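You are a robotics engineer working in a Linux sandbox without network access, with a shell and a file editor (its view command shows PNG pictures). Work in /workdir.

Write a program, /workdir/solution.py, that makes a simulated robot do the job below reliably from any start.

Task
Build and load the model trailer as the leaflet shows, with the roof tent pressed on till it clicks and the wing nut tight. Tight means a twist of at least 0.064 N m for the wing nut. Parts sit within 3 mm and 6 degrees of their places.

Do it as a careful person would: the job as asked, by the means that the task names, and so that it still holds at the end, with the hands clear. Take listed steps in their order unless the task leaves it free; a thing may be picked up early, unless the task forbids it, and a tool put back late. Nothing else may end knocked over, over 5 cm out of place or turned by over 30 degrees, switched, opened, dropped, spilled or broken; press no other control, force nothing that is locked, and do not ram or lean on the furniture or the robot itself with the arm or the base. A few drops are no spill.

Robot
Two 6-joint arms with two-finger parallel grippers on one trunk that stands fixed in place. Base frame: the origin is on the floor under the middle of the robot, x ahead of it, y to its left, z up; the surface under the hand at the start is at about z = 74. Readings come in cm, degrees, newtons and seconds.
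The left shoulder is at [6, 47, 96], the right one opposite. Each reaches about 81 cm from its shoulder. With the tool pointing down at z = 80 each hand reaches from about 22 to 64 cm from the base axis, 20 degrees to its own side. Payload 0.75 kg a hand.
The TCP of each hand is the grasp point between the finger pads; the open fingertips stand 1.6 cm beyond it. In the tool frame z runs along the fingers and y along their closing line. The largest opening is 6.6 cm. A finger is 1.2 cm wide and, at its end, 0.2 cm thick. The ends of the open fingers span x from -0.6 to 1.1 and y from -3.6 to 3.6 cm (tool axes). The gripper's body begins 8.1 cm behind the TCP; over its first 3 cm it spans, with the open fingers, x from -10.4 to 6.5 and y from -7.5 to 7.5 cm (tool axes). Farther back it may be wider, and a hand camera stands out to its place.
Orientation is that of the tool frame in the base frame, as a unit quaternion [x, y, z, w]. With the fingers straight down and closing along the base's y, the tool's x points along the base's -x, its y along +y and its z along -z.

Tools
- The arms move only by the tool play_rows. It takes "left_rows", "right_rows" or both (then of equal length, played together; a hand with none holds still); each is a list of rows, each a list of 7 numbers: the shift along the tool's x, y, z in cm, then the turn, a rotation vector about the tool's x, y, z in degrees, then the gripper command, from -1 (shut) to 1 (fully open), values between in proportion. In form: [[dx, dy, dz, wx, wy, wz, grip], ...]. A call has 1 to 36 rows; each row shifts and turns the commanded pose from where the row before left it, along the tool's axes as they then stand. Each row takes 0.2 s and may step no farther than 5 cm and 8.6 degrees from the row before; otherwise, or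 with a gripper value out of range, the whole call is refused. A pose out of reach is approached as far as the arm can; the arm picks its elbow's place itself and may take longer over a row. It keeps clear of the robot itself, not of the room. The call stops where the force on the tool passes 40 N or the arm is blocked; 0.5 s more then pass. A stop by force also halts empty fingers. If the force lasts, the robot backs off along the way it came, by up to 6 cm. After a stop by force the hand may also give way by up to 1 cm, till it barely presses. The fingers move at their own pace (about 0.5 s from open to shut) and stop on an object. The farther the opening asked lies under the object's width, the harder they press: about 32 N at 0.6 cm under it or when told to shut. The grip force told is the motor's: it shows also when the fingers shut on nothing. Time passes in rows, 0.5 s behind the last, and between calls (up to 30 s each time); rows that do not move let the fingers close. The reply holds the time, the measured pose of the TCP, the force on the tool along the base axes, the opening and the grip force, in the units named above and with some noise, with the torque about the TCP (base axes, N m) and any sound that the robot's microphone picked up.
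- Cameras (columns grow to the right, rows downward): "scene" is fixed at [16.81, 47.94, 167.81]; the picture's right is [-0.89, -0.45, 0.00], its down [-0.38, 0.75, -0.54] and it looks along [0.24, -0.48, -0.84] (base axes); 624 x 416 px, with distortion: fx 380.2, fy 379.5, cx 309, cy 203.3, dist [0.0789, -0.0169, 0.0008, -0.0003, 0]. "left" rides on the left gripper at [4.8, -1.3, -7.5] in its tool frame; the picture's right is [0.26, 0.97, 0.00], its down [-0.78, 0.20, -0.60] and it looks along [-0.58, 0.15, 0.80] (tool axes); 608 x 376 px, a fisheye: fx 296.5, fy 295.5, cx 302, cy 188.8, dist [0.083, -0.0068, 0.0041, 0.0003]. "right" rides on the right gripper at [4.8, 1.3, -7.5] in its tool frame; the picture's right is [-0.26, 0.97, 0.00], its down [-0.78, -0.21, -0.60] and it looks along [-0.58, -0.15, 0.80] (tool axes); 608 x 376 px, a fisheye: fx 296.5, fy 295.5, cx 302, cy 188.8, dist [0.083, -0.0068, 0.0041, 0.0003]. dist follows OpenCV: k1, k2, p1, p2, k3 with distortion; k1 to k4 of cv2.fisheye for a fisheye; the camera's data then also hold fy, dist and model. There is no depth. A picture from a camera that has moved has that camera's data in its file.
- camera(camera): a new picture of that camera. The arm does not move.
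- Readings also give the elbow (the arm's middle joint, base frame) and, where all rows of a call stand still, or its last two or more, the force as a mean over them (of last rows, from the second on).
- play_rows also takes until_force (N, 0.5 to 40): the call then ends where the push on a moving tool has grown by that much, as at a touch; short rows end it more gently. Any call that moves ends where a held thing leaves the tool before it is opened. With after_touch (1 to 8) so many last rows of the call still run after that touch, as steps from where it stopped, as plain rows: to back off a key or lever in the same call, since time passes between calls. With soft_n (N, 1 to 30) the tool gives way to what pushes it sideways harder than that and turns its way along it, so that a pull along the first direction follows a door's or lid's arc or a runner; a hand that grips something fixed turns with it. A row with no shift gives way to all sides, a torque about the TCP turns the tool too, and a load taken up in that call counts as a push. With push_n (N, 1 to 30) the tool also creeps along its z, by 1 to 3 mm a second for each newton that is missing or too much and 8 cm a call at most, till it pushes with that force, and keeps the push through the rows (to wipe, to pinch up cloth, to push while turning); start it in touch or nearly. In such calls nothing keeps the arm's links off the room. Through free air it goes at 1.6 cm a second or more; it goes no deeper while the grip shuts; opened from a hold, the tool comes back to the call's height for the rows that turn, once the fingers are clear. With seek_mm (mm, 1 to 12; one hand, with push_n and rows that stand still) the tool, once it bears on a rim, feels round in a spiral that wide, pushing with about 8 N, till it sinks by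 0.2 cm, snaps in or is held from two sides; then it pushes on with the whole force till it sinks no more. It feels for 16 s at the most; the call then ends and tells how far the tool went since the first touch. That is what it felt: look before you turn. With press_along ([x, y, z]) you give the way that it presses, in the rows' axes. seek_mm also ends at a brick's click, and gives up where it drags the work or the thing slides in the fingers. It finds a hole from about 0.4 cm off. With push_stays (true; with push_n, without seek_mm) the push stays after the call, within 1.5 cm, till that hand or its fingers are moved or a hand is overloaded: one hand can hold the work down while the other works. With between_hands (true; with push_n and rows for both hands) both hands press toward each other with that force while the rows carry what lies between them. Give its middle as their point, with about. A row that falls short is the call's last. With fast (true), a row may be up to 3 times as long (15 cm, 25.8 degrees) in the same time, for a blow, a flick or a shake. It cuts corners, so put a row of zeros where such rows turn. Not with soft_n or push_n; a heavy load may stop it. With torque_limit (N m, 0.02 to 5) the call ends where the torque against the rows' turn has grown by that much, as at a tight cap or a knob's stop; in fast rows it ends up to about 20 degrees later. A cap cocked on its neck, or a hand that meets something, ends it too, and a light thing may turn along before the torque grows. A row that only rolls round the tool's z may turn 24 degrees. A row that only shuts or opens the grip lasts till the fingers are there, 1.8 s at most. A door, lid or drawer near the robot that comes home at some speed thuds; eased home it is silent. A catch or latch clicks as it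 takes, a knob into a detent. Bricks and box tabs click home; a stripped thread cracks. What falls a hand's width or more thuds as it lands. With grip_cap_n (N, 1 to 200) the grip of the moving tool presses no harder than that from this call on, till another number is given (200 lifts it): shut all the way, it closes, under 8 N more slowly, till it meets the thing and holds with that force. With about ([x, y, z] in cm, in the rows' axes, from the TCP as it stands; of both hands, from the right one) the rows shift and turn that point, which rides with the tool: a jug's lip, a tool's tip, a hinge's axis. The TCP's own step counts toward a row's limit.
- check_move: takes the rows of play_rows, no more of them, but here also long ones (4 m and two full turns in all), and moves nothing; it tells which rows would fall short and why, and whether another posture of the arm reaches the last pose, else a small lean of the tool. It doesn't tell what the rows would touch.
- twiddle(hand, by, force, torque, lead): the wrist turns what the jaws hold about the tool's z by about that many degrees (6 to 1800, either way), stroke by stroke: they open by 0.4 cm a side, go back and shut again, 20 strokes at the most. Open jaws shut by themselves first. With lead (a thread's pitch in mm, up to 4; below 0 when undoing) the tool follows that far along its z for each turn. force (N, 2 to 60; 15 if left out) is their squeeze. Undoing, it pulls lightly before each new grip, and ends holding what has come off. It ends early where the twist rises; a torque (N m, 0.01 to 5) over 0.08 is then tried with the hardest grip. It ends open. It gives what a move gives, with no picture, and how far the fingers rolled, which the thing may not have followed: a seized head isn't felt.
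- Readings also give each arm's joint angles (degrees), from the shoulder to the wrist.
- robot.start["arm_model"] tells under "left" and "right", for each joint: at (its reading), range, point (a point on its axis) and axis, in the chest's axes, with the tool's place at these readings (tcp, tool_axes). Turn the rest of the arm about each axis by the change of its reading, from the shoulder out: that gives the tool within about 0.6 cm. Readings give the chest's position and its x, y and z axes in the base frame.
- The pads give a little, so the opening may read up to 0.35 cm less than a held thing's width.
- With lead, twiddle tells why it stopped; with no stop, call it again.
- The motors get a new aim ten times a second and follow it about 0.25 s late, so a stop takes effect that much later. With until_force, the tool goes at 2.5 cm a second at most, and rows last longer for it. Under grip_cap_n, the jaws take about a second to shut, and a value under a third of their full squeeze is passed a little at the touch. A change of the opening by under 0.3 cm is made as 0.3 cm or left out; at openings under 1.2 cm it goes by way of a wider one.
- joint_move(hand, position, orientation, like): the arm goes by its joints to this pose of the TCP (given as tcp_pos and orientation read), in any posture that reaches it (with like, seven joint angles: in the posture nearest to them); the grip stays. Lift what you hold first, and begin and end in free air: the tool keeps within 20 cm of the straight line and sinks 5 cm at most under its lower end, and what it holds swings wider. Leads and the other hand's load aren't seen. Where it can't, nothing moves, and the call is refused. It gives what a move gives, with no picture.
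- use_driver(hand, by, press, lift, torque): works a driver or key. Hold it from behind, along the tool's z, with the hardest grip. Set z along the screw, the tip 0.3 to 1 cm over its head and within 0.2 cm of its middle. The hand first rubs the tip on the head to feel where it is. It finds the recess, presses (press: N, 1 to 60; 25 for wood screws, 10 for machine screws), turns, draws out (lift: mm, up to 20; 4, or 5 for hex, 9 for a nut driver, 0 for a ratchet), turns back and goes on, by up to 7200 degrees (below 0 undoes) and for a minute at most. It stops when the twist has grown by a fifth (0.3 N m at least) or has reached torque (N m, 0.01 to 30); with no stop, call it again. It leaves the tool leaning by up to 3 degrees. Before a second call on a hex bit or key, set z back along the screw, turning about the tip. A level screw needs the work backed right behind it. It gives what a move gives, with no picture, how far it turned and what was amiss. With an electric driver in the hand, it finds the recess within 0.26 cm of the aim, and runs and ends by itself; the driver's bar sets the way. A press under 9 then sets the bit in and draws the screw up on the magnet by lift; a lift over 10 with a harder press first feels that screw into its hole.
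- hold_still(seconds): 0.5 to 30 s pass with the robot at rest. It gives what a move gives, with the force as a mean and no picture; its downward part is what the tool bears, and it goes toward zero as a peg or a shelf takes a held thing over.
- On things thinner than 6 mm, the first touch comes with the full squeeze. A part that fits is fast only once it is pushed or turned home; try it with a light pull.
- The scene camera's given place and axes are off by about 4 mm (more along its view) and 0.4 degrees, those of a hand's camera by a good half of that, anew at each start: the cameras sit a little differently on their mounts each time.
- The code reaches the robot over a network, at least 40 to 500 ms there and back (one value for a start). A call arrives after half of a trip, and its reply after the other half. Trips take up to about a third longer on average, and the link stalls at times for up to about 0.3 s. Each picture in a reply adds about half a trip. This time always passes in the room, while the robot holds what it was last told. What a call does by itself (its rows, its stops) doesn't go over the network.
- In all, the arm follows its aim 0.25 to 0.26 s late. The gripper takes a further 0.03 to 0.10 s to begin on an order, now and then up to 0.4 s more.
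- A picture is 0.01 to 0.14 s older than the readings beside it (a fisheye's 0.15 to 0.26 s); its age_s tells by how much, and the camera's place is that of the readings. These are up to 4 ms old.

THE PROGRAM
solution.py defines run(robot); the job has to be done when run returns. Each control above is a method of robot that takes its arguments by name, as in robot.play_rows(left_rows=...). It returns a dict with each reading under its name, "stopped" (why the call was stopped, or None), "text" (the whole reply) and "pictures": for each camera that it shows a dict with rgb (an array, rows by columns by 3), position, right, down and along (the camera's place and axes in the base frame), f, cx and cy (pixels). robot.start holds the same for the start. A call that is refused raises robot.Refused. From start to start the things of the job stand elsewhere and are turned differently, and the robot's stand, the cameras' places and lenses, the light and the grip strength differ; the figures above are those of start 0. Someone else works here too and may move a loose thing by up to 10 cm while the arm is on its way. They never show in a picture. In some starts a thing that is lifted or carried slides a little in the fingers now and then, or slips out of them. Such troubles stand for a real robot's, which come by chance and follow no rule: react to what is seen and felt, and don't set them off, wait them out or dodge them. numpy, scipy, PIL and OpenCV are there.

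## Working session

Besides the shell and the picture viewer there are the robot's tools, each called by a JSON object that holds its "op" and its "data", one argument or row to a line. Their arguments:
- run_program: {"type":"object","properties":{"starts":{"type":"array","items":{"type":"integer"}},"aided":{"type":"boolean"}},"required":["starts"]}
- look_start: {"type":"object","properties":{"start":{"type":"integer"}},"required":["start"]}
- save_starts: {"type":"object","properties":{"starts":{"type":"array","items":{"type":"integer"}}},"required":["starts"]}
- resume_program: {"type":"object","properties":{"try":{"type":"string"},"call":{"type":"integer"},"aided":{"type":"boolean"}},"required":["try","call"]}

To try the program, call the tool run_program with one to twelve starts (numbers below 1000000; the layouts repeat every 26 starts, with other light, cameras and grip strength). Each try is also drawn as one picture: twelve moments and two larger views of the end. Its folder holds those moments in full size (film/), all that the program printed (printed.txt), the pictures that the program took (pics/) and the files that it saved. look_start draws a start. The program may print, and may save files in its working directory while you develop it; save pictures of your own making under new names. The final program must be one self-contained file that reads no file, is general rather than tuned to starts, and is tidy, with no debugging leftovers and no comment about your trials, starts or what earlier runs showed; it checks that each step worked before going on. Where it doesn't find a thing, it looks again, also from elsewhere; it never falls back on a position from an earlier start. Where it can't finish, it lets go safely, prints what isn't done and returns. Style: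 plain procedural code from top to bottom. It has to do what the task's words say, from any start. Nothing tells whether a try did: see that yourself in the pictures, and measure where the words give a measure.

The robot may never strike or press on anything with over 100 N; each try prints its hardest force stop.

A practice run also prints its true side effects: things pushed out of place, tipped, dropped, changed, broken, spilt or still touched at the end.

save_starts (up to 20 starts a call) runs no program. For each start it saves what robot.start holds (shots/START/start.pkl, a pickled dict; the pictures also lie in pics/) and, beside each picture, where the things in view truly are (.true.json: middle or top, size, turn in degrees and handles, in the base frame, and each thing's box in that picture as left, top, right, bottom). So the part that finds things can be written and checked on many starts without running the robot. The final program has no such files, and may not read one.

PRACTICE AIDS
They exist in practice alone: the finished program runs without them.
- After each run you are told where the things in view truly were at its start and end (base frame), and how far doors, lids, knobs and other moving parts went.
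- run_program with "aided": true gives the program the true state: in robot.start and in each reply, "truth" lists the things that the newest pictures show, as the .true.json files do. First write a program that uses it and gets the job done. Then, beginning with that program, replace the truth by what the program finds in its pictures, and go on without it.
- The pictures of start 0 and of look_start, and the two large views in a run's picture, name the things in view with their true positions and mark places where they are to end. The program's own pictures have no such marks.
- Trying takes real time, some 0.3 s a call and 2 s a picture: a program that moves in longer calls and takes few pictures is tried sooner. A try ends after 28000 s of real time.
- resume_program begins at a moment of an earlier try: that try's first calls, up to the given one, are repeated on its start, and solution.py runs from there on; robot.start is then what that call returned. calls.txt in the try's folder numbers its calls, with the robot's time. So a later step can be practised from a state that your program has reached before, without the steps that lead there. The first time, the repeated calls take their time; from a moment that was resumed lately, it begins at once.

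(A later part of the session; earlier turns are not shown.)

```bash
cd /workdir; cat src/78_check* src/80_steps* src/90_job*
```

```text
# ---------------------------------------------------------------------------------------------
# Checking that parts sit at their seats. A lean hardly shows from above, so it takes several sides.
# ---------------------------------------------------------------------------------------------
OUTER = ("mudguard", "can", "bottle")  # the parts that the rack doesn't cover


def aim_by_trailer(job, view, carrier):
    """Aims a view so that it shows the trailer where it is believed to be. False if it doesn't show it."""
    base = job["trailer"]["pose"]
    seen = sight_trailer(job, view, carrier, 0.2)
    view["camera"] = base @ inverse(job["trailer"]["pose"]) @ view["camera"]
    move_trailer(job, base)
    return seen


def support(job, part, pose, views):
    """The share of a part's edges that some views bear out at a pose."""
    doubt, others = doubt_about(part, pose, 0.06, 0.7), blockers(job, part)
    fits = [refine_pose(view, part["shape"], pose, pose, doubt, others) for view in views]
    return sum(fit["count"] for fit in fits) / (3 + sum(fit["edges"] for fit in fits))


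def seat_evidence(job, part, place, views, *guesses):
    """How well some views bear out that a part sits at its place, how well that it is off it, and its pose then."""
    on, off = [support(job, part, place, views)], [(0, None)]
    for view, guess in product(views, (place, *guesses)):
        pose = fit_pose(view, part["shape"], guess, doubt_about(part, guess, 0.3, 6), blockers(job, part))["pose"]
        aside, high = misses(part, pose, place)
        miss = max(aside * min(1, 0.35 / SLACK.get(part["kind"], 0.35)), high)
        if miss < 0.2:
            on.append(support(job, part, pose, views))
        elif miss > 0.3:
            off.append((support(job, part, pose, views), pose))
    return max(on), *max(off, key=lambda entry: entry[0])


def borne_out(part, on, off):
    return on > max(FOUND if part["kind"] == "nut" else SEEN, off - 0.04)


def sits(job, hand, part, seat, carrier):
    """Looks from two or more sides whether a part sits at its seat. If it doesn't, its pose is found anew."""
    place, views, on, off = job["trailer"]["pose"] @ seat, [], 0, 0
    for view in chain([look(job, hand)], views_round(job, hand, carry(place, part["skin"].mean(0)), 17)):
        if aim_by_trailer(job, view, carrier) and len(visible_edges(view, part["shape"], place, blockers(job, part))) > 15:
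            views.append(view)
            on, off, pose = seat_evidence(job, part, place, views, part["pose"])
            trace("  seated?", len(views), on, off, pose is not None and to_twist(inverse(place) @ pose))
            if len(views) > 1 and (on > max(SEEN, off) + 0.05 or off > max(SEEN, on) + 0.1):
                break
    if borne_out(part, on, off):
        return True
    trace("  NOT SEATED", part["name"])
    if off > SEEN:
        part["pose"] = pose
    else:
        search(job, part)
    return False


def inspect(job):
    """Looks the trailer over. A part that has shifted, as a closer look bears out, no longer counts as fitted."""
    move_trailer(job, level_trailer(job))
    covered = named(job, "rack")[0]["seat"] is not None
    views = [view for hand, y in (("left", 10), ("right", -2))
             for view in views_round(job, hand, carry(job["trailer"]["pose"], (0, y, 2)), 21)
             if aim_by_trailer(job, view, "trailer")]
    for part in [part for part in on_trailer(job)[1:] if part["kind"] in OUTER or not covered]:
        middle = carry(part["pose"], part["skin"].mean(0))
        near = best_views(job, part, middle, views, 3)
        on, off, _ = seat_evidence(job, part, part["pose"], near)
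        trace("  inspected", part["name"], len(near), on, off)
        if near and not borne_out(part, on, off):
            trace("  SUSPECT", part["name"])
            seat, part["seat"] = part["seat"], None
            part["seat"] = seat if sits(job, nearer_hand(middle), part, seat, "trailer") else None


# ---------------------------------------------------------------------------------------------
# The steps of the job.
# ---------------------------------------------------------------------------------------------
STANDS = list(product((0, -3, -4.3, -5.2, -5.7, -6, -6.4), (0, -1, -2, -3, -3.6, -5), (10, 5, 0, -10, -20, -27)))
WINGS, WINGS_FREE, WINGS_GRIP = 3.02, 5.2, frame((0, 0, 2.36)) @ turn(2, 90) @ turn(1, 180)
AMPLE_TWIST, BEYOND_REACH = 0.13, 12


def reach_costs(job, stands, steps):
    """For each of some steps and each stand of the trailer: how hard the step's place is to reach."""
    table, space = np.zeros((len(steps), len(stands))), height_map(job)
    for row, (kind, _, place) in zip(table, steps):
        part, seat = named(job, kind)[0], raised(flat(*place), LET_GO.get(kind, 0))
        costs = seat_costs(np.array(stands) @ seat, part)
        for k in np.flatnonzero(np.isfinite(costs).any((0, 1))):
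            costs[..., k] += cramping(job, space, part, job["trailer"]["pose"] @ seat, k, PLAY_TO_LEAVE)
        row += np.minimum(BEYOND_REACH, costs[:, 1].min(1) if part["name"] in HOLDERS else costs.min((1, 2)))
    return table


def best_stand(job, steps, later):
    """The free pose near its home in which the trailer is easiest to work on, also if it ends a little short of it.
    None if it may stay where it is."""
    here, points = level_trailer(job), job["trailer"]["skin"]
    move_trailer(job, here)
    stands = np.array([here] + [frame((x, y, 0)) @ job["home"] @ turn(2, yaw) for x, y, yaw in STANDS])
    costs = 0.8 * reach_costs(job, stands, steps) + 0.2 * reach_costs(job, frame((0.7, 0, 0)) @ stands, steps)
    costs = costs.sum(0) + 0.3 * reach_costs(job, stands, later).sum(0)
    costs[1:] += [0.8 + 0.02 * abs(yaw) + 0.5 * (np.hypot(x, y) > 4.8) for x, y, yaw in STANDS]
    space = height_map(job, [thing["name"] for thing in on_trailer(job)])
    shadow = points * (1, 1, 0) + (0, 0, 2.5 - DECK_HEIGHT)
    for k in np.argsort(costs):
        way = [blend(here, stands[k], share) for share in (1, 0.7, 0.4)]
        free = all(headroom(space[1], carry(raised(pose, 0.5), points)) > 0 and headroom(space[3], carry(pose, shadow)) > 0
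                   for pose in way)
        if k == 0 or (free and trailer_grasp(job, stands[k])):
            trace("stand", k and STANDS[k - 1], costs[k], costs[0])
            return stands[k] if k else None


def trailer_grasp(job, stand):
    """A hand, its grasp in the trailer's frame and the width there: at a bracket, or later on the near side
    panel, at the point that has farthest to go."""
    panels = [thing for thing in named(job, "side") if thing["seat"] is not None and thing["seat"][0, 3] < 0]
    handle = panels[0] if panels else job["trailer"]
    grasps, space = handle["grasps"], height_map(job, [handle["name"]])
    poses = [handle["pose"], stand @ handle["seat"]]
    ways = np.linalg.norm(np.subtract(*(carry(pose, grasps["poses"][:, :3, 3]) for pose in poses)), axis=1)
    costs = hold_costs(poses, handle).sum(0)[1] - grasps["costs"] / 2 - ways
    for k in np.argsort(costs)[:np.isfinite(costs).sum()]:
        if clearance(job, space, handle["pose"] @ grasps["poses"][k], finger_points(job, grasps["widths"][k] + 0.9)) > 1:
            return "right", handle["seat"] @ grasps["poses"][k], grasps["widths"][k]
    return None


def draw_trailer(job, stand, steps):
    """Slides the trailer over the board to a stand, so nearly that the places of some steps are as well in reach.
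    The grip gives a little, so a second draw aims past the stand."""
    trailer, past = job["trailer"], 0
    for attempt in range(4):
        distance, angle = gap(level_trailer(job), stand)
        here, there = reach_costs(job, [frame((0.4, 0, 0)) @ level_trailer(job), stand], steps).T
        near = distance < 0.6 + 0.2 * attempt and angle < 3 + attempt
        grip = trailer_grasp(job, stand)
        trace("DRAW", distance, angle, to_twist(inverse(stand) @ trailer["pose"]), grip and grip[1][:3, 3], grip and 180 - tilt_of(grip[1]), here, there)
        if grip is None or (near and (distance < 0.25 or np.all(here < there + BEYOND_REACH / 2))):
            return
        hand, grasp, width = grip
        job["arms"][hand]["opening"] = WIDE_OPEN
        travel(job, hand, reachable(hand, backed_clear(job, height_map(job), trailer["pose"] @ grasp, 9)))
        if not sight_trailer(job, look(job, hand), "trailer", 0.4):
            search_trailer(job, hand)
            continue
        set_opening(job, hand, width + 0.9)
        glide(job, hand, backed(trailer["pose"] @ grasp, 3.2), 1.5)
        if not (sight_trailer(job, look(job, hand), "trailer", 0.1) and close_on(job, hand, trailer["pose"] @ grasp, width)):
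            continue
        hold = inverse(tool_pose(job, hand)) @ level_trailer(job)
        aim, past = blend(level_trailer(job), stand, 1 + past / max(1, distance, angle / 6)), 0.4
        glide(job, hand, aim @ inverse(hold), 0.7, free=False)
        short = aim @ inverse(tool_pose(job, hand) @ hold) @ aim
        trace("  short", to_twist(inverse(stand) @ tool_pose(job, hand) @ hold), job["reply"][hand + "_wrist_force"])
        if gap(short, aim)[0] < 1.5:
            glide(job, hand, flat(*short[:2, 3], stand[2, 3], yaw_of(short)) @ inverse(hold), 0.7, free=False)
        trace("  drawn", to_twist(inverse(stand) @ tool_pose(job, hand) @ hold), job["arms"][hand]["width"], job["reply"][hand + "_wrist_force"])
        move_trailer(job, tool_pose(job, hand) @ hold)
        relax(job, hand)
        set_opening(job, hand, width + 0.8)
        withdraw(job, hand, 10)
        if not sight_trailer(job, look(job, hand), "trailer", 0.8):
            search_trailer(job, hand)


def roll(job, hand, angle, step, **options):
    """Rolls the tool about its own axis. False if that was stopped."""
    aim, count = job["arms"][hand]["aim"], int(abs(angle) / step) + 1
    return play(job, hand, [aim @ turn(2, angle * (k + 1) / count) for k in range(count)], **options)


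def tighten(job, hand, friction):
    """Turns the nut on by small steps. True once its twist is ample, or it pries the fingers round."""
    arm, twists = job["arms"][hand], []
    for _ in range(14):
        play(job, hand, [arm["aim"] @ turn(2, 1.5)] * 3)
        twists.append(job["reply"][hand + "_torque"][2] - friction)
        trace("  twist", twists[-1], arm["width"], arm["read"][5])
        if len(twists) > 1 and (np.mean(twists[-2:]) > AMPLE_TWIST or arm["width"] < arm["held"] - 0.06):
            return True
    return False


def on_stud(job, nut, place):
    local = inverse(job["trailer"]["pose"] @ place) @ nut["pose"]
    return np.hypot(*local[:2, 3]) < 0.45 and -0.4 < local[2, 3] < 1.1 and tilt_of(local) < 15


def centred(job, nut, place, share):
    """The nut's pose, set upright and moved this share of the way to the stud's axis."""
    local = inverse(job["trailer"]["pose"] @ place) @ nut["pose"]
    return job["trailer"]["pose"] @ place @ flat(*local[:2, 3] * (1 - share), np.clip(local[2, 3], 0.05, 0.6), yaw_of(local))


def wings_grasp(hand, pose):
    """The grasp on the nut's wings that leaves the wrist room to turn it on."""
    grasps = (pose @ turn(2, flip) @ WINGS_GRIP for flip in (0, 180))
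    return min(grasps, key=lambda grasp: abs(arm_joints(hand, grasp)[5] + 65))


def screw_down(job, hand, nut, place):
    """With the open fingers round the nut, runs it down by half turns and tightens it. False if it doesn't come tight."""
    arm, frictions, tight = job["arms"][hand], [job["reply"][hand + "_torque"][2]], False
    for _ in range(18):
        roll(job, hand, -180 * np.floor((arm["read"][5] + 150) / 180), 8)
        nut["pose"], view = centred(job, nut, place, 1), look(job, hand)
        sight_trailer(job, view, "rack", 0.1)
        seen = sight(job, view, nut, 0.15, 3)
        trace("  stroke", seen, (inverse(job["trailer"]["pose"] @ place) @ nut["pose"])[:3, 3], arm["read"][5], frictions[-1], job["reply"]["time"])
        if seen and not on_stud(job, nut, place):
            break
        nut["pose"] = centred(job, nut, place, 0.5 if seen else 1)
        settle(job, hand, wings_grasp(hand, nut["pose"]), 0.1, 2)
        set_opening(job, hand, 0)
        trace("   regrip", arm["width"], to_twist(inverse(wings_grasp(hand, nut["pose"])) @ tool_pose(job, hand)))
        gripped = abs(arm["width"] - WINGS) < 0.35
        arm.update(hold=inverse(tool_pose(job, hand)) @ nut["pose"], held=arm["width"])
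        if gripped and not roll(job, hand, 150 - arm["read"][5], 6, torque_limit=0.06):
            tight = tighten(job, hand, np.clip(np.median(frictions), 0, 0.1))
        nut["pose"] = held_pose(job, hand)
        frictions.append(job["reply"][hand + "_torque"][2])
        set_opening(job, hand, WINGS_FREE)
        if tight or not gripped:
            break
    nut["pose"] = centred(job, nut, place, 1)
    withdraw(job, hand)
    return tight


def fasten(job, hand, place):
    """Starts the held nut on the stud and screws it down. Gives its seat, or None if it isn't tight there."""
    arm, trailer, nut = job["arms"][hand], job["trailer"], job["arms"][hand]["load"]
    roll(job, hand, 150 - arm["read"][5], 8)
    nut["pose"], arm["load"] = held_pose(job, hand), None
    set_opening(job, hand, WINGS_FREE)
    for attempt in range(4):
        if attempt:
            grasp = wings_grasp(hand, centred(job, nut, place, 1))
            travel(job, hand, backed(grasp, 4))
            set_opening(job, hand, WINGS_FREE)
            glide(job, hand, backed(grasp, 0.5), 0.7)
        tight = screw_down(job, hand, nut, place)
        seat = place @ turn(2, yaw_of(inverse(trailer["pose"] @ place) @ nut["pose"]))
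        if sits(job, hand, nut, seat, "rack") and tight:
            return seat
        if nut["pose"] is None or not on_stud(job, nut, place):
            break
    return None


def put_on(job, move, part, place, carrier):
    """Puts the held part into its seat and leaves it there. Gives that seat, or None if it doesn't sit there."""
    hand, trailer = move["hand"], job["trailer"]
    seat = raised(inverse(level_trailer(job)) @ move["goal"], -LET_GO.get(part["kind"], 0))
    if part["kind"] == "nut":
        seat = min(likenesses(part, place), key=lambda seat: abs(arm_joints(hand, trailer["pose"] @ seat @ move["grasp"])[5] + 135))
    entered = insert(job, hand, seat, carrier)
    if not entered and part["kind"] in PEGGED and holding(job, hand):
        entered = insert(job, hand, seat, carrier)
    if not holding(job, hand):
        withdraw(job, hand)
        if clicked(job, part):
            part["pose"] = trailer["pose"] @ seat
        elif gap(part["pose"], trailer["pose"] @ seat)[0] > 4 or part["kind"] in ("tent", "nut"):
            search(job, part)
            return None
    elif not entered:
        trace("INSERT FAILED")
        part["failed"].append((hand, move["grasp"]))
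        if not put_back(job, hand):
            search(job, part)
        return None
    elif part["kind"] == "nut":
        return fasten(job, hand, place)
    else:
        let_go(job, hand, PLAY_TO_LEAVE)
    return seat if clicked(job, part) or sits(job, hand, part, seat, carrier) else None


def fit_part(job, kind, carrier, place):
    """Brings a part of this kind to its place. False if that can't be done."""
    trailer, place = job["trailer"], flat(*place)
    loose = [part for part in named(job, kind) if part["seat"] is None]
    part = min(loose, key=lambda part: np.inf if part["pose"] is None else gap(part["pose"], trailer["pose"] @ place)[0])
    for _ in range(10):
        if (part["pose"] is None and not search(job, part)) or (kind == "nut" and on_stud(job, part, place)):
            return False
        move_trailer(job, level_trailer(job))
        move = plan_move(job, part, likenesses(part, trailer["pose"] @ raised(place, LET_GO.get(kind, 0))))
        if move is None and not drag_free(job, part):
            trace("NO PLAN", part["name"])
            return False
        trace("MOVE", part["name"], *((move["hand"], move["then"] == "seat", move["width"], "lean", 180 - tilt_of(part["pose"] @ move["grasp"]), 180 - tilt_of(move["goal"] @ move["grasp"]), move["grasp"][:3, 3], move["goal"][:3, 3], job["reply"]["time"]) if move else ("none", False)))
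        if move is None or not take(job, part, move):
            continue
        while move["then"] not in ("seat", "rest") and hand_over(job, move):
            move = move["then"]
        hand = move["hand"]
        if move["then"] == "seat":
            part["seat"] = put_on(job, move, part, place, carrier)
        elif not (holding(job, hand) and (set_down(job, hand, move["goal"]) if move["then"] == "rest" else put_back(job, hand))):
            search(job, part)
        if part["seat"] is not None:
            return True
    return False
# ---------------------------------------------------------------------------------------------
# The job.
# ---------------------------------------------------------------------------------------------
MODELS = {"board": board_model, "trailer": trailer_model, "mudguard": mudguard_model, "tank": tank_model,
          "cooler": cooler_model, "chest": chest_model, "can": can_model, "bottle": bottle_model,
          "side": side_model, "end": end_model, "hoop": hoop_model, "rack": rack_model, "wheel": wheel_model,
          "tent": tent_model, "nut": nut_model}
STEPS = (  # the leaflet: each part, what carries it, and its place on the trailer (x, y, z, yaw)
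    ("mudguard", "trailer", (8, -1, -1.8, 90)), ("mudguard", "trailer", (-8, -1, -1.8, 90)),
    ("tank", "trailer", (0, 5.6, 0, 0)), ("cooler", "trailer", (0, 0, 0, 0)), ("chest", "trailer", (0, -5.6, 0, 0)),
    ("can", "trailer", (2.7, 12.7, -0.6, 90)), ("can", "trailer", (-2.7, 12.7, -0.6, 90)),
    ("bottle", "trailer", (0, 15, -0.6, 0)),
    ("side", "trailer", (5.6, 0, 0, 90)), ("side", "trailer", (-5.6, 0, 0, 90)),
    ("end", "trailer", (0, 9.4, 0, 0)), ("end", "trailer", (0, -9.4, 0, 0)),
    ("hoop", "trailer", (0, 9.4, 0, 0)), ("hoop", "trailer", (0, -9.4, 0, 0)),
    ("rack", "hoop", (0, 0, 7.33, 0)),
    ("wheel", "rack", (0, -5.22, 7.75, 0)), ("tent", "rack", (0, 3.7, 7.8, 90)),
    ("nut", "rack", (0, -5.22, 10.0, 0)))
STAGES = {0: 1, 1: 10, 10: 14, 14: 18}  # the steps before which the trailer may be drawn, and the next such step
CHECKS = {11, 13, 17}  # the steps after which the trailer is looked over


def new_job(robot):
    job = {"robot": robot, "reply": robot.start, "gripper": gripper_model(), "things": [], "snaps": 0,
           "lenses": robot.start["pictures"],
           "arms": {hand: new_arm(robot.start, hand) for hand in HANDS}}
    for kind, model in MODELS.items():
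        shape = make_shape(*model(), 0.6 if kind == "board" else 0.3)
        points = None if kind == "board" else skin(shape["solids"], 0.5)
        grasps = grasps_of(kind, points) if kind in GRIPS else None
        for number in range(2 if kind in ("mudguard", "can", "side", "end", "hoop") else 1):
            job["things"].append({"name": f"{kind} {number + 1}", "kind": kind, "shape": shape, "skin": points,
                                  "grasps": grasps, "pose": None, "failed": [], "seat": None})
    job["board"], job["trailer"] = job["things"][:2]
    job["trailer"]["seat"] = np.eye(4)
    for hand in HANDS:
        job["arms"][hand]["mount"] = measure_mount(job, hand, robot.start["pictures"][hand])
    return job


def undone(job):
    """The numbers of the steps whose parts aren't at their places."""
    return [number for number, (kind, _, place) in enumerate(STEPS)
            if not any(part["seat"] is not None and gap(part["seat"], flat(*place))[0] < 1 for part in named(job, kind))]


def make_room(job, number):
    """Draws the trailer to a handier stand, if a stage begins with this step or its place is beyond reach."""
    now = [STEPS[k] for k in undone(job) if k < STAGES.get(number, number + 1)]
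    if number in STAGES or reach_costs(job, [level_trailer(job)], now).max() == BEYOND_REACH:
        stand = best_stand(job, now, [STEPS[k] for k in undone(job)[len(now):]])
        if stand is not None:
            draw_trailer(job, stand, now)


def build(job):
    """Takes the steps in their order, till one of them can't be done."""
    checks = set(CHECKS)
    while undone(job):
        number = undone(job)[0]
        checkpoint(job, number)
        make_room(job, number)
        if not fit_part(job, *STEPS[number]):
            return
        if number in checks:
            checks.remove(number)
            inspect(job)
    checkpoint(job, len(STEPS))


def finish(job):
    """Puts back what is still held, takes both hands away and tells what is left undone."""
    for hand, arm in job["arms"].items():
        if holding(job, hand):
            put_back(job, hand)
        arm["opening"] = WIDE_OPEN
        park(job, hand)
    left = [STEPS[number][0] for number in undone(job)]
    print("Not done: " + ", ".join(left) if left else "The trailer is built: the tent clicked and the wing nut is tight.")


def run(robot):
    job = new_job(robot)
    try:
        views = survey(job) or survey(job)
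        if views:
            find_parts(job, views)
            views.clear()
            job["home"] = job["trailer"]["pose"]
            build(job)
    except robot.Refused as refusal:
        print("A move was refused:", refusal)
    finish(job)
```

```bash
cd /workdir; cat src/40_arms* src/70_hands*
```

```text
# ---------------------------------------------------------------------------------------------
# The arms. Joint angles are true ones unless they are called "read": true = read + offsets.
# ---------------------------------------------------------------------------------------------
HANDS = ("left", "right")
SHOULDERS = {"left": np.array([6, 47, 96]), "right": np.array([6, -47, 96])}
UPPER_ARM, FOREARM, HAND_LENGTH, ELBOW_BEND = 30.585, 30.0, 19.97, 11.23
JOINT_LIMITS = np.array([(-110, -60, ELBOW_BEND + 14, -110, 12, -168), (110, 67, 160, 110, 120, 168)])
FRICTION_LAG = np.array([0.09, 0.7, 0.27, 0.1, 0.17, 0.1])
LEAST_STEP = np.array([0.04, 0.12, 0.1, 0.1, 0.1, 0.15])
MOST_BIAS = np.array([0.6, 1.5, 1.8, 1.5, 1.2, 1.2])
WIDE_OPEN = 6.6


def other_hand(hand):
    return HANDS[hand == "left"]


def elbow_pose(hand, q):
    return frame(SHOULDERS[hand]) @ turn(2, q[0]) @ turn(1, q[1] + ELBOW_BEND) @ frame((0, 0, UPPER_ARM))


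def arm_pose(hand, q):
    """The tool's frame at these joint angles."""
    wrist = elbow_pose(hand, q) @ turn(1, q[2] - ELBOW_BEND) @ frame((0, 0, FOREARM))
    return wrist @ turn(2, q[3]) @ turn(1, q[4]) @ turn(2, q[5]) @ frame((0, 0, HAND_LENGTH))


def arm_joints(hand, poses):
    """Joint angles for one tool frame or many. Out of reach, the elbow comes out straight."""
    wrist = poses[..., :3, 3] - HAND_LENGTH * poses[..., :3, 2] - SHOULDERS[hand]
    waist = np.arctan2(wrist[..., 1], wrist[..., 0])
    bend = np.arccos(np.clip(((wrist**2).sum(-1) - UPPER_ARM**2 - FOREARM**2) / (2 * UPPER_ARM * FOREARM), -1, 1))
    upper = np.arctan2(np.hypot(wrist[..., 0], wrist[..., 1]), wrist[..., 2])
    upper -= np.arctan2(FOREARM * np.sin(bend), UPPER_ARM + FOREARM * np.cos(bend))
    c, s, down, out = np.cos(waist), np.sin(waist), np.cos(upper + bend), np.sin(upper + bend)
    forearm = np.stack([c * down, s * down, -out, -s, c, 0 * c, c * out, s * out, down], -1)
    m = forearm.reshape(*np.shape(c), 3, 3) @ poses[..., :3, :3]
    joints = [waist, upper, bend, np.arctan2(m[..., 1, 2], m[..., 0, 2]),
              np.arccos(np.clip(m[..., 2, 2], -1, 1)), np.arctan2(m[..., 2, 1], -m[..., 2, 0])]
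    return np.degrees(np.stack(joints, -1)) + (0, -ELBOW_BEND, ELBOW_BEND, 0, 0, 0)


def strain(hand, poses):
    """How hard tool frames are for an arm: 0 well inside its ranges, infinite beyond them."""
    joints = arm_joints(hand, poses)
    room = np.minimum(joints - JOINT_LIMITS[0], JOINT_LIMITS[1] - joints) / (10, 10, 30, 40, 20, 20)
    return np.where(room.min(-1) > 0.1, (np.clip(1 - room, 0, 1) ** 2).sum(-1), np.inf)


def read_joints(reply, hand):
    """The joint readings, sharpened by the finer reading of the TCP."""
    mirror = -1 if hand == "left" else 1
    joints = np.delete(reply[hand + "_joint angles"], 2) * (mirror, 1, 1, mirror, 1, mirror)
    here = arm_pose(hand, joints)[:3, 3]
    rates = np.array([arm_pose(hand, joints + step)[:3, 3] - here for step in 0.01 * np.eye(6)]) / 0.01
    return joints + rates @ np.linalg.solve(rates.T @ rates + 0.02 * np.eye(3), reply[hand + "_tcp_pos"] - here)


def new_arm(reply, hand):
    """sense is the way that each joint last ran; bias is where it rests from its target, friction aside."""
    read = read_joints(reply, hand)
    return {"read": read, "aim": arm_pose(hand, read), "offsets": np.zeros(6), "sense": np.ones(6),
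            "bias": np.array([0, 0.4, 0, 0, 0, 0]), "opening": WIDE_OPEN, "width": reply[hand + "_gripper_width"],
            "load": None, "parked": False, "posts": []}


def tool_pose(job, hand):
    arm = job["arms"][hand]
    return arm_pose(hand, arm["read"] + arm["offsets"])


def note_reply(job, reply):
    job["reply"] = reply
    job["snaps"] += "snap" in reply["text"] or "click" in reply["text"]
    for hand, arm in job["arms"].items():
        arm["read"], arm["width"] = read_joints(reply, hand), reply[hand + "_gripper_width"]
        if reply["stopped"]:
            arm["aim"] = arm_pose(hand, arm["read"])
    return not reply["stopped"]


def play(job, hand, aims, **options):
    """Plays rows through these commanded frames. False if a call was stopped."""
    arm, rows, last = job["arms"][hand], [], job["arms"][hand]["aim"]
    grip = float(np.clip(2 * arm["opening"] / WIDE_OPEN - 1, -1, 1))
    for aim in aims:
        distance, angle = gap(last, aim)
        for left in range(int(max(distance / 4.9, angle / 8.5)) + 1, 0, -1):
            step = to_twist(inverse(last) @ aim) / left
            last = last @ from_twist(step)
            rows.append(([*map(float, step), grip], last))
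    for first in range(0, len(rows), 36):
        batch = rows[first:first + 36]
        arm["aim"] = batch[-1][1]
        reply = job["robot"].play_rows(**{hand + "_rows": [row for row, _ in batch]}, **options)
        if not note_reply(job, reply):
            return False
        if "out of reach" in reply["text"]:
            arm["aim"] = arm_pose(hand, arm["read"])
            return False
    return True


def bearing_on(job, hand, force=6):
    """Whether the hand presses down on something, by more than its joints' friction would show."""
    return job["reply"][hand + "_wrist_force"][2] > force


def follow(job, hand, path, free=True, **options):
    """Moves through a list of joint angles. Each target leads its joint by as much as friction holds
    that joint back. A move through free air measures the joints' bias anew; what is more than a joint
    can have is put down to the robot's aim lying elsewhere than reckoned."""
    arm = job["arms"][hand]
    at, target, moved, targets = arm["read"], arm_joints(hand, arm["aim"]), np.zeros(6, bool), []
    for joints in path:
        step = joints - arm["offsets"] - at
        going = (np.abs(step) > LEAST_STEP) | (moved & (step * arm["sense"] > 0))
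        turned = going & (step * arm["sense"] < 0)
        arm["sense"] = np.where(turned, -arm["sense"], arm["sense"])
        lead = arm["sense"] * FRICTION_LAG - arm["bias"]
        if turned.any() and not targets:
            targets.append(np.where(turned, at + lead, target))
        at, moved = np.where(going, at + step, at), moved | going
        target = np.where(going, at + lead, target)
        targets.append(target)
    done = play(job, hand, [arm_pose(hand, joints) for joints in targets + targets[-1:]], **options)
    if done and free and not bearing_on(job, hand):
        bias = arm["bias"] + moved * 0.65 * np.clip(arm["read"] - at, -1.5, 1.5)
        arm["bias"] = np.clip(bias, -MOST_BIAS, MOST_BIAS)
        arm["aim"] = arm_pose(hand, target + bias - arm["bias"])
    return done


def line_path(hand, start, goal, step=2.0):
    """Joint angles along the straight way between two tool frames."""
    distance, angle = gap(start, goal)
    count = int(max(distance / step, angle / (2 * step))) + 1
    return list(arm_joints(hand, np.array([blend(start, goal, (k + 1) / count) for k in range(count)])))


def swing_path(hand, start, goal):
    """Joint angles that change evenly between two sets of them, gently at both ends."""
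    marks = [arm_pose(hand, start + (goal - start) * share) for share in np.linspace(0, 1, 7)]
    distance, angle = 6 * np.max([gap(a, b) for a, b in zip(marks, marks[1:])], axis=0)
    count = int(max(distance / 4.2, angle / 8)) + 1
    shares = np.r_[0.35, 1:count, count - 0.35, count] / count if count > 1 else (0.5, 1)
    return [start + (goal - start) * share for share in shares]


def glide(job, hand, pose, step=2.0, **options):
    return follow(job, hand, line_path(hand, tool_pose(job, hand), pose, step), **options)


def settle(job, hand, pose, tolerance=0.08, tries=3):
    """Brings the tool to rest at a pose in free air."""
    for _ in range(tries):
        distance, angle = gap(tool_pose(job, hand), pose)
        if distance < tolerance and angle < 7 * tolerance:
            break
        if not glide(job, hand, pose, 1.0):
            return False
        if bearing_on(job, hand):
            break
    return True


def relax(job, hand):
    """Aims where the tool is, so that it doesn't spring away when the fingers open."""
    arm = job["arms"][hand]
    play(job, hand, [arm_pose(hand, arm["read"] - arm["bias"])] * 2)


def set_opening(job, hand, opening, **options):
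    job["arms"][hand]["opening"] = opening
    return play(job, hand, [job["arms"][hand]["aim"]] * 2, **options)


# ---------------------------------------------------------------------------------------------
# Handling: looking closely, taking a part, and putting it down.
# ---------------------------------------------------------------------------------------------
SEEN, FULL_REACH = 0.5, 60.2
BODY_HEIGHTS = {"tank": 3.45, "cooler": 3.45, "chest": 2.9, "can": 3.9, "tent": 2.38}


def named(job, kind):
    return [thing for thing in job["things"] if thing["kind"] == kind]


def held_pose(job, hand):
    return tool_pose(job, hand) @ job["arms"][hand]["hold"]


def look(job, hand):
    """A new view from a hand; what it holds is taken to be where it was in the fingers."""
    arm = job["arms"][hand]
    if arm["load"]:
        arm["load"]["pose"] = held_pose(job, hand)
    return take_view(job, hand)


def in_holder(job, part):
    if part["name"] not in HOLDERS or part["pose"] is None:
        return False
    return np.dot(gap(job["board"]["pose"] @ flat(*HOLDERS[part["name"]]), part["pose"]), (1, 0.1)) < 1.2


def sight_stock(job, view, part):
    """A part's pose in its holder, as the board and all that the holders hold show it; None if they aren't seen."""
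    board, stock = job["board"], [thing for thing in job["things"] if in_holder(job, thing)]
    whole = joined([(board["shape"], np.eye(4)), *((thing["shape"], flat(*HOLDERS[thing["name"]])) for thing in stock)])
    fit = fit_pose(view, whole, board["pose"], wrist_doubt(view, board["pose"], 0.15, 0.35), blockers(job, board, *stock))
    trace("   stock", fit["match"], fit["count"], to_twist(inverse(part["pose"]) @ fit["pose"] @ flat(*HOLDERS[part["name"]])))
    return fit["pose"] @ flat(*HOLDERS[part["name"]]) if fit["match"] > SEEN and fit["count"] > 60 else None


def sight(job, view, part, shift, angle):
    """Refits a resting part near where it is believed to be. Gives how well the picture shows it there, or 0."""
    stocked = sight_stock(job, view, part) if in_holder(job, part) else None
    doubt = doubt_about(part, part["pose"], shift, angle) + wrist_doubt(view, part["pose"], 0.06, 0.15)
    if stocked is not None:
        part["pose"], doubt = stocked, doubt_about(part, stocked, 0.03, 0.3)
    fit = fit_pose(view, part["shape"], part["pose"], doubt, blockers(job, part))
    for spin in range(0, 180, 30) if part["kind"] == "nut" and fit["match"] < 0.65 else ():
        guess = part["pose"] @ turn(2, spin)
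        spun = fit_pose(view, part["shape"], guess, doubt + doubt_about(part, guess, 0, 8), blockers(job, part))
        fit = spun if spun["match"] > max(0.6, fit["match"] + 0.05) else fit
    trace("   sight", part["name"], fit["match"], fit["count"], to_twist(inverse(part["pose"]) @ fit["pose"]))
    shown(view, part["shape"], fit, "sight " + part["name"])
    if fit["match"] < (SEEN if stocked is None and part["kind"] != "nut" else FOUND) or fit["count"] < 15:
        return 0
    part["pose"] = fit["pose"]
    return fit["match"]


def sight_ends(job, view, part):
    """A box that isn't upright looks much the same with top and bottom swapped: takes the way that suits the picture."""
    poses = (part["pose"], part["pose"] @ frame((0, 0, BODY_HEIGHTS[part["kind"]])) @ UPSIDE_DOWN)
    fits = [fit_pose(view, part["shape"], pose, doubt_about(part, pose, 0.15, 2), blockers(job, part)) for pose in poses]
    kept, swapped = (3 * fit["count"] - fit["edges"] for fit in fits)
    trace("   ends", kept, swapped, fits[1]["match"])
    if fits[1]["match"] > 0.65 and swapped > 1.05 * kept:
        trace("   SWAPPED", part["name"])
        part["pose"] = fits[1]["pose"]


def sight_load(job, view):
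    """Refits a held part, which may have slid in the fingers. False if the picture doesn't show it."""
    arm = job["arms"][view["by"]]
    part, pose, pads = arm["load"], view["tool"] @ arm["hold"], view["tool"] @ frame(FINGERTIP)
    best = None
    for slide in (0.15, 0.5, 1.1):
        doubt = spinless(part, seen_from(pose, pads, spread(slide, 0.06, slide, 1.2 + 3 * slide, 16 * slide, 1.2)))
        if slide < 1 or best["match"] < 0.62:
            fit = fit_pose(view, part["shape"], pose, doubt, blockers(job, part))
            best = fit if best is None or fit["match"] > best["match"] + 0.06 else best
    trace("   load", part["name"], best["match"], best["count"], to_twist(inverse(pads) @ best["pose"] @ inverse(pose) @ pads))
    shown(view, part["shape"], best, "load " + part["name"])
    if best["match"] < FOUND or best["count"] < 10:
        return False
    part["pose"], part["doubt"], arm["hold"] = best["pose"], best["doubt"], inverse(view["tool"]) @ best["pose"]
    return True


def level_trailer(job):
    pose = job["trailer"]["pose"]
    return flat(*pose[:2, 3], job["board"]["pose"][2, 3] + DECK_HEIGHT, yaw_of(pose))


def sight_trailer(job, view, carrier, shift):
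    """Refits the trailer with all that is on it, then by the carrier alone: the things that take the next part."""
    load, pose, whole = on_trailer(job), level_trailer(job), loaded_trailer(job)
    doubt = wrist_doubt(view, pose, 0.15, 0.35) + spread(shift, shift, 0.05, 0.1, 0.1, 4 * shift)
    fit = fit_pose(view, whole, pose, doubt, blockers(job, *load))
    trace("   trailer", fit["match"], fit["count"], to_twist(inverse(job["trailer"]["pose"]) @ fit["pose"]))
    shown(view, whole, fit, "trailer")
    if fit["match"] < FOUND or fit["count"] < 40:
        return False
    move_trailer(job, fit["pose"])
    if len(load) > 1:
        members = named(job, carrier)
        part = joined([(thing["shape"], thing["seat"]) for thing in members])
        doubt = 4 * fit["doubt"] + spread(0.05, 0.05, 0.03, 0.1, 0.1, 0.2)
        fine = refine_pose(view, part, fit["pose"], fit["pose"], doubt, blockers(job, *members))
        trace("    carrier", fine["match"], fine["count"], to_twist(inverse(fit["pose"]) @ fine["pose"]))
        if fine["match"] > SEEN:
            move_trailer(job, fine["pose"])
    return True


def nearer_hand(point):
    return min(HANDS, key=lambda hand: np.linalg.norm(point - SHOULDERS[hand]))


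def views_round(job, hand, point, distance):
    """Views down onto a point from several sides."""
    arm = job["arms"][hand]
    outward = np.degrees(np.arctan2(*(point - SHOULDERS[hand])[1::-1]))
    arm["opening"] = 0 if arm["load"] else WIDE_OPEN
    for yaw in outward + np.array([-110, -20, 110]):
        pose = look_pose(job, hand, point, distance, yaw, 25, yaw + 180)
        if pose is not None and travel(job, hand, pose):
            yield look(job, hand)


def search_trailer(job, hand):
    """Looks for the trailer round where it was last. False if it isn't found."""
    for view in views_round(job, hand, job["trailer"]["pose"][:3, 3], 30):
        fit = find_large(view, loaded_trailer(job), level_trailer(job), 10, blockers(job, *on_trailer(job)))
        if fit:
            trace("REFOUND TRAILER", to_twist(inverse(job["trailer"]["pose"]) @ fit["pose"]))
            move_trailer(job, fit["pose"])
            return True
    return False


def search(job, part):
    """Looks for a part round where it was last, then all over the table. False if it isn't found."""
    board, views, found = job["board"]["pose"], [], [(FOUND, None)]
    last, part["pose"] = [] if part["pose"] is None else [carry(part["pose"], part["skin"].mean(0))], None
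    for point in last + list(carry(board, [(-10, 32, 0), (12, 32, 0), (-8, 8, 0), (-8, -14, 0), (-6, -38, 0), (12, -20, 0)])):
        point[2] = board[2, 3]
        views = views[-3:] + list(views_round(job, nearer_hand(point), point, 28))
        found += [locate(job, part, views, likely_spots(job, part, views))] if views else []
        if last and point is last[0] and found[-1][0] < SURELY_FOUND:
            found.append(comb(job, part, views, point))
        score, pose = max(found, key=lambda entry: entry[0])
        for guess in [] if pose is None else lengthwise(part, pose):
            near = best_views(job, part, carry(guess, part["skin"].mean(0)), views, 3)
            found.append(agree(job, part, guess, doubt_about(part, guess, 0.35, 4), near))
        score, pose = max(found, key=lambda entry: entry[0])
        trace("SEARCH", part["name"], point, score, pose is not None and to_twist(pose))
        if score > (SEEN if part["kind"] == "nut" else 0.58):
            break
    part["pose"] = pose
    return pose is not None


def backed_clear(job, space, pose, distance):
    """The pose, backed off at least so far, and farther till the wide open hand is well clear."""
    fingers = finger_points(job, WIDE_OPEN, WIDE_OPEN / 2)
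    while distance < 16 and clearance(job, space, backed(pose, distance), fingers) < 3:
        distance += 1
    return backed(pose, distance)


def reachable(hand, pose):
    return within_reach(hand, pose) if strain(hand, pose) == np.inf else pose


def roomy_opening(job, space, pose, width, least):
    """An opening for a thing of this width that leaves the most room both inside and outside the fingers."""
    for play, level in ((2.0, 3), (1.4, 3), (1.2, 2), (0.9, 2), (0.7, 1)):
        opening = min(WIDE_OPEN, width + play)
        if play > least and clearance(job, space, pose, finger_points(job, opening)) >= level:
            return opening
    return min(WIDE_OPEN, width + least)


def withdraw(job, hand, distance=7):
    """Draws the open fingers back from a thing, then opens them wide."""
    pose = tool_pose(job, hand)
    glide(job, hand, backed(pose, 2.5), 0.8)
    glide(job, hand, reachable(hand, backed_clear(job, height_map(job), pose, distance)))
    set_opening(job, hand, WIDE_OPEN)


def close_on(job, hand, pose, width):
    """Goes in to a pose and shuts the fingers. False unless they then hold something of this width."""
    arm = job["arms"][hand]
    glide(job, hand, backed(pose, 0.6), 0.7)
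    if gap(tool_pose(job, hand), backed(pose, 0.6))[0] < 0.7 and settle(job, hand, pose, 0.13):
        trace("   in", to_twist(inverse(pose) @ tool_pose(job, hand)))
        opening = arm["opening"]
        if gap(tool_pose(job, hand), pose)[0] < 0.45 and set_opening(job, hand, 0) and -0.4 < arm["width"] - width < 0.25:
            trace("   shut", arm["width"], width, job["reply"][hand + "_grip_force"])
            return True
        trace("   GRASP FAILED", arm["width"], width, to_twist(inverse(pose) @ tool_pose(job, hand)))
        set_opening(job, hand, opening)
    trace("   NO GRASP", to_twist(inverse(pose) @ tool_pose(job, hand)))
    withdraw(job, hand)
    return False


def grip(job, part, move):
    """From a hand's length away, looks at a part and grips it. False if that didn't work, None if it isn't there."""
    hand, grasp, planned = move["hand"], move["grasp"], part["pose"]
    arm, space, view = job["arms"][hand], height_map(job, [part["name"]]), look(job, hand)
    if not sight(job, view, part, 0.35, 4):
        return None
    if part["kind"] in BODY_HEIGHTS and tilt_of(part["pose"]) > 45 and not job["arms"][other_hand(hand)]["load"]:
        sight_ends(job, view, part)
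    if np.dot(gap(planned, part["pose"]), (1, 0.1)) > 1.6:
        trace("   ELSEWHERE", part["name"])
        return False
    pose = part["pose"] @ grasp
    set_opening(job, hand, roomy_opening(job, space, pose, move["width"], PLAY_TO_TAKE - 0.1))
    inside = carry(inverse(grasp), part["skin"])
    inside = inside[(np.abs(inside[:, 0] - FINGERTIP[0]) < 1.5) & (np.abs(inside[:, 1]) < move["width"] / 2 + 0.3)]
    glide(job, hand, backed(pose, FINGERTIP[2] - inside[:, 2].min() + 0.9), 1.5)
    part["failed"].append((hand, grasp))
    if not sight(job, look(job, hand), part, 0.08, 1):
        trace("   UNSEEN CLOSE", part["name"])
        withdraw(job, hand)
        return False if sight(job, look(job, hand), part, 0.35, 4) else None
    if not close_on(job, hand, part["pose"] @ grasp, move["width"]):
        return False
    slid = to_twist(inverse(tool_pose(job, hand)) @ part["pose"] @ grasp) * (1, 0, 1, 0, 1, 0)
    arm.update(load=part, hold=from_twist(slid) @ inverse(grasp), held=arm["width"], source=part["pose"])
    part["failed"] = []
    return True


def take(job, part, move):
    """Goes to a resting part and grips it. False if that didn't work; the part's pose is then what is known."""
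    hand = move["hand"]
    job["arms"][hand]["opening"] = WIDE_OPEN
    travel(job, hand, reachable(hand, backed_clear(job, height_map(job), part["pose"] @ move["grasp"], 7)))
    taken = grip(job, part, move)
    if taken is None:
        search(job, part)
    return taken


def holding(job, hand):
    """Whether the hand still has its part. If not, the hand is opened."""
    arm = job["arms"][hand]
    if arm["load"] and ("left the tool" in (job["reply"]["stopped"] or "") or arm["width"] < arm["held"] - 0.3):
        trace("   LOST", arm["load"]["name"], arm["width"], arm["held"], tool_pose(job, hand)[:3, 3])
        arm["load"]["pose"], arm["load"] = held_pose(job, hand), None
        set_opening(job, hand, min(WIDE_OPEN, arm["held"] + PLAY_TO_TAKE))
    return arm["load"] is not None


def carrying_pose(job, hand, pose, height=0.0):
    """The tool's pose that brings the held part to a pose, or so high over it."""
    return within_reach(hand, raised(pose, height) @ inverse(job["arms"][hand]["hold"]), FULL_REACH)


def carry_to(job, hand, pose, height):
    """Draws the held part from under any overhang, lifts it and takes it over a pose. False if it is lost on the way."""
    shift = way_out(job, job["arms"][hand]["load"])
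    if shift is not None:
        trace("  OUT", shift)
        glide(job, hand, raised(tool_pose(job, hand), 0.5), 0.5, free=False)
        glide(job, hand, frame(1.2 * shift) @ tool_pose(job, hand), 0.7, free=False)
    glide(job, hand, reachable(hand, raised(tool_pose(job, hand), 1.8)), 0.6, free=False)
    for _ in range(3):
        if not holding(job, hand) or travel(job, hand, carrying_pose(job, hand, pose, height)):
            break
    return holding(job, hand)


def let_go(job, hand, play):
    arm = job["arms"][hand]
    part, pose = arm["load"], tool_pose(job, hand)
    opening = roomy_opening(job, height_map(job, [part["name"]]), pose, arm["width"], play)
    part["pose"], arm["load"] = held_pose(job, hand), None
    set_opening(job, hand, min(opening, arm["width"] + 1.4))
    withdraw(job, hand)


def set_down(job, hand, pose):
    """Puts the held part down on the board or table. False if it is lost on the way."""
    part = job["arms"][hand]["load"]
    if not carry_to(job, hand, pose, 2.0):
        return False
    sight_load(job, look(job, hand))
    glide(job, hand, carrying_pose(job, hand, pose, 0.7), 0.7)
    glide(job, hand, carrying_pose(job, hand, pose, -0.15), 0.3, free=False)
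    if not holding(job, hand):
        return False
    trace("   down", to_twist(inverse(pose) @ held_pose(job, hand)))
    let_go(job, hand, PLAY_TO_TAKE)
    part["pose"] = pose
    return True


def spare_place(job, hand):
    """Where the held part can be put away: in its holder, or on the handiest free spot."""
    arm, part = job["arms"][hand], job["arms"][hand]["load"]
    poses = relay_poses(job, {**part, "pose": frame(part["pose"][:3, 3])}, height_map(job, [part["name"]]))
    if part["name"] in HOLDERS or not poses:
        return job["board"]["pose"] @ flat(*HOLDERS.get(part["name"], (0, 0, 0)))
    return min(poses, key=lambda pose: strain(hand, pose @ inverse(arm["hold"])))


def hand_over(job, move):
    """Passes the held part to the other hand in free air. False unless that hand then has it."""
    giver, onward = move["hand"], move["then"]
    taker, part = onward["hand"], job["arms"][giver]["load"]
    if not carry_to(job, giver, move["goal"], 0):
        return False
    sight_load(job, look(job, giver))
    job["arms"][taker].update(parked=False, opening=WIDE_OPEN)
    start, goal = (arm_joints(taker, pose) for pose in (tool_pose(job, taker), backed(part["pose"] @ onward["grasp"], HANDOVER_RUN)))
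    follow(job, taker, swing_path(taker, start, goal))
    for _ in range(3):
        glide(job, taker, backed(part["pose"] @ onward["grasp"], 7))
        if not holding(job, giver) or grip(job, part, onward):
            break
    leaving = giver if job["arms"][taker]["load"] else taker
    if leaving == giver:
        let_go(job, giver, PLAY_TO_TAKE)
        job["arms"][taker]["source"] = spare_place(job, taker)
    glide(job, leaving, backed(part["pose"] @ (move if leaving == giver else onward)["grasp"], HANDOVER_RUN))
    park(job, leaving)
    trace("  HANDED", leaving == giver)
    return holding(job, taker)


def dragging_pose(job, part, shift):
    """The hand and the pose in which its shut fingertips can best press on a part's top all along a shift, or None."""
    space, tops, fingers = height_map(job, [part["name"]]), height_map(job)[0], finger_points(job, 0)[::2]
    cells = np.argwhere(cv2.erode((tops > space[0] + 0.3).astype(np.uint8), np.ones((7, 7), np.uint8)))
    spots = np.c_[MAP_CORNER + CELL * cells, tops[tuple(cells.T)] - CELL][::1 + len(cells) // 40]
    turns = np.array([pointing(yaw, lean, toward) for yaw in range(0, 360, 30)
                      for lean, toward in [(0, 0), *product((20, 40, 52), range(0, 360, 45))]])
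    points = carry(part["pose"], part["skin"])
    ahead, aside, _ = carry(turn(2, -np.degrees(np.arctan2(shift[1], shift[0]))), spots - points.mean(0)).T
    unsteady = 0.5 * np.abs(aside) + 0.3 * max(0, np.ptp(points[:, 2]) - 2) * ahead
    poses = np.array([frame(spot) @ turns @ frame(-FINGERTIP) for spot in spots]).reshape(-1, 4, 4)
    costs = np.array([strain(hand, np.stack([poses, frame(shift) @ poses])).sum(0) for hand in HANDS])
    costs += 4 * (1 + poses[:, 2, 2]) + np.repeat(unsteady, len(turns))
    for k, index in zip(*np.unravel_index(np.argsort(costs, axis=None)[:np.isfinite(costs).sum()], costs.shape)):
        way = (poses[index], backed(poses[index], 4), frame(shift / 2) @ poses[index], frame(shift) @ poses[index])
        if all(clearance(job, space, raised(pose, 0.3), fingers) > 1 for pose in way):
            return HANDS[k], poses[index]
    return None, None


def drag_free(job, part):
    """Drags a part that no hand can grip into the open, pressing on its top. False if there is no way to."""
    for shift in better_spots(job, part)[:24:3]:
        hand, pose = dragging_pose(job, part, shift)
        trace("DRAG", part["name"], shift, hand)
        if hand:
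            break
    else:
        return False
    touch, arm = inverse(part["pose"]) @ pose, job["arms"][hand]
    arm["opening"] = WIDE_OPEN
    travel(job, hand, reachable(hand, backed_clear(job, height_map(job), pose, 7)))
    if sight(job, look(job, hand), part, 0.35, 4) and gap(part["pose"] @ touch, pose)[0] < 1:
        set_opening(job, hand, 0)
        glide(job, hand, backed(part["pose"] @ touch, 0.8), 1.0)
        glide(job, hand, part["pose"] @ touch, 0.3, free=False)
        aims = [frame(shift * share) @ arm["aim"] for share in np.r_[0, 0, 0, 0, np.linspace(0, 1.15, 20)]]
        play(job, hand, aims, push_n=4, press_along=[float(value) for value in -tool_pose(job, hand)[2, :3]])
        arm["aim"], part["pose"] = arm_pose(hand, arm["read"]), frame(shift) @ part["pose"]
        withdraw(job, hand)
    return bool(sight(job, look(job, hand), part, 0.7, 10)) or search(job, part)
```

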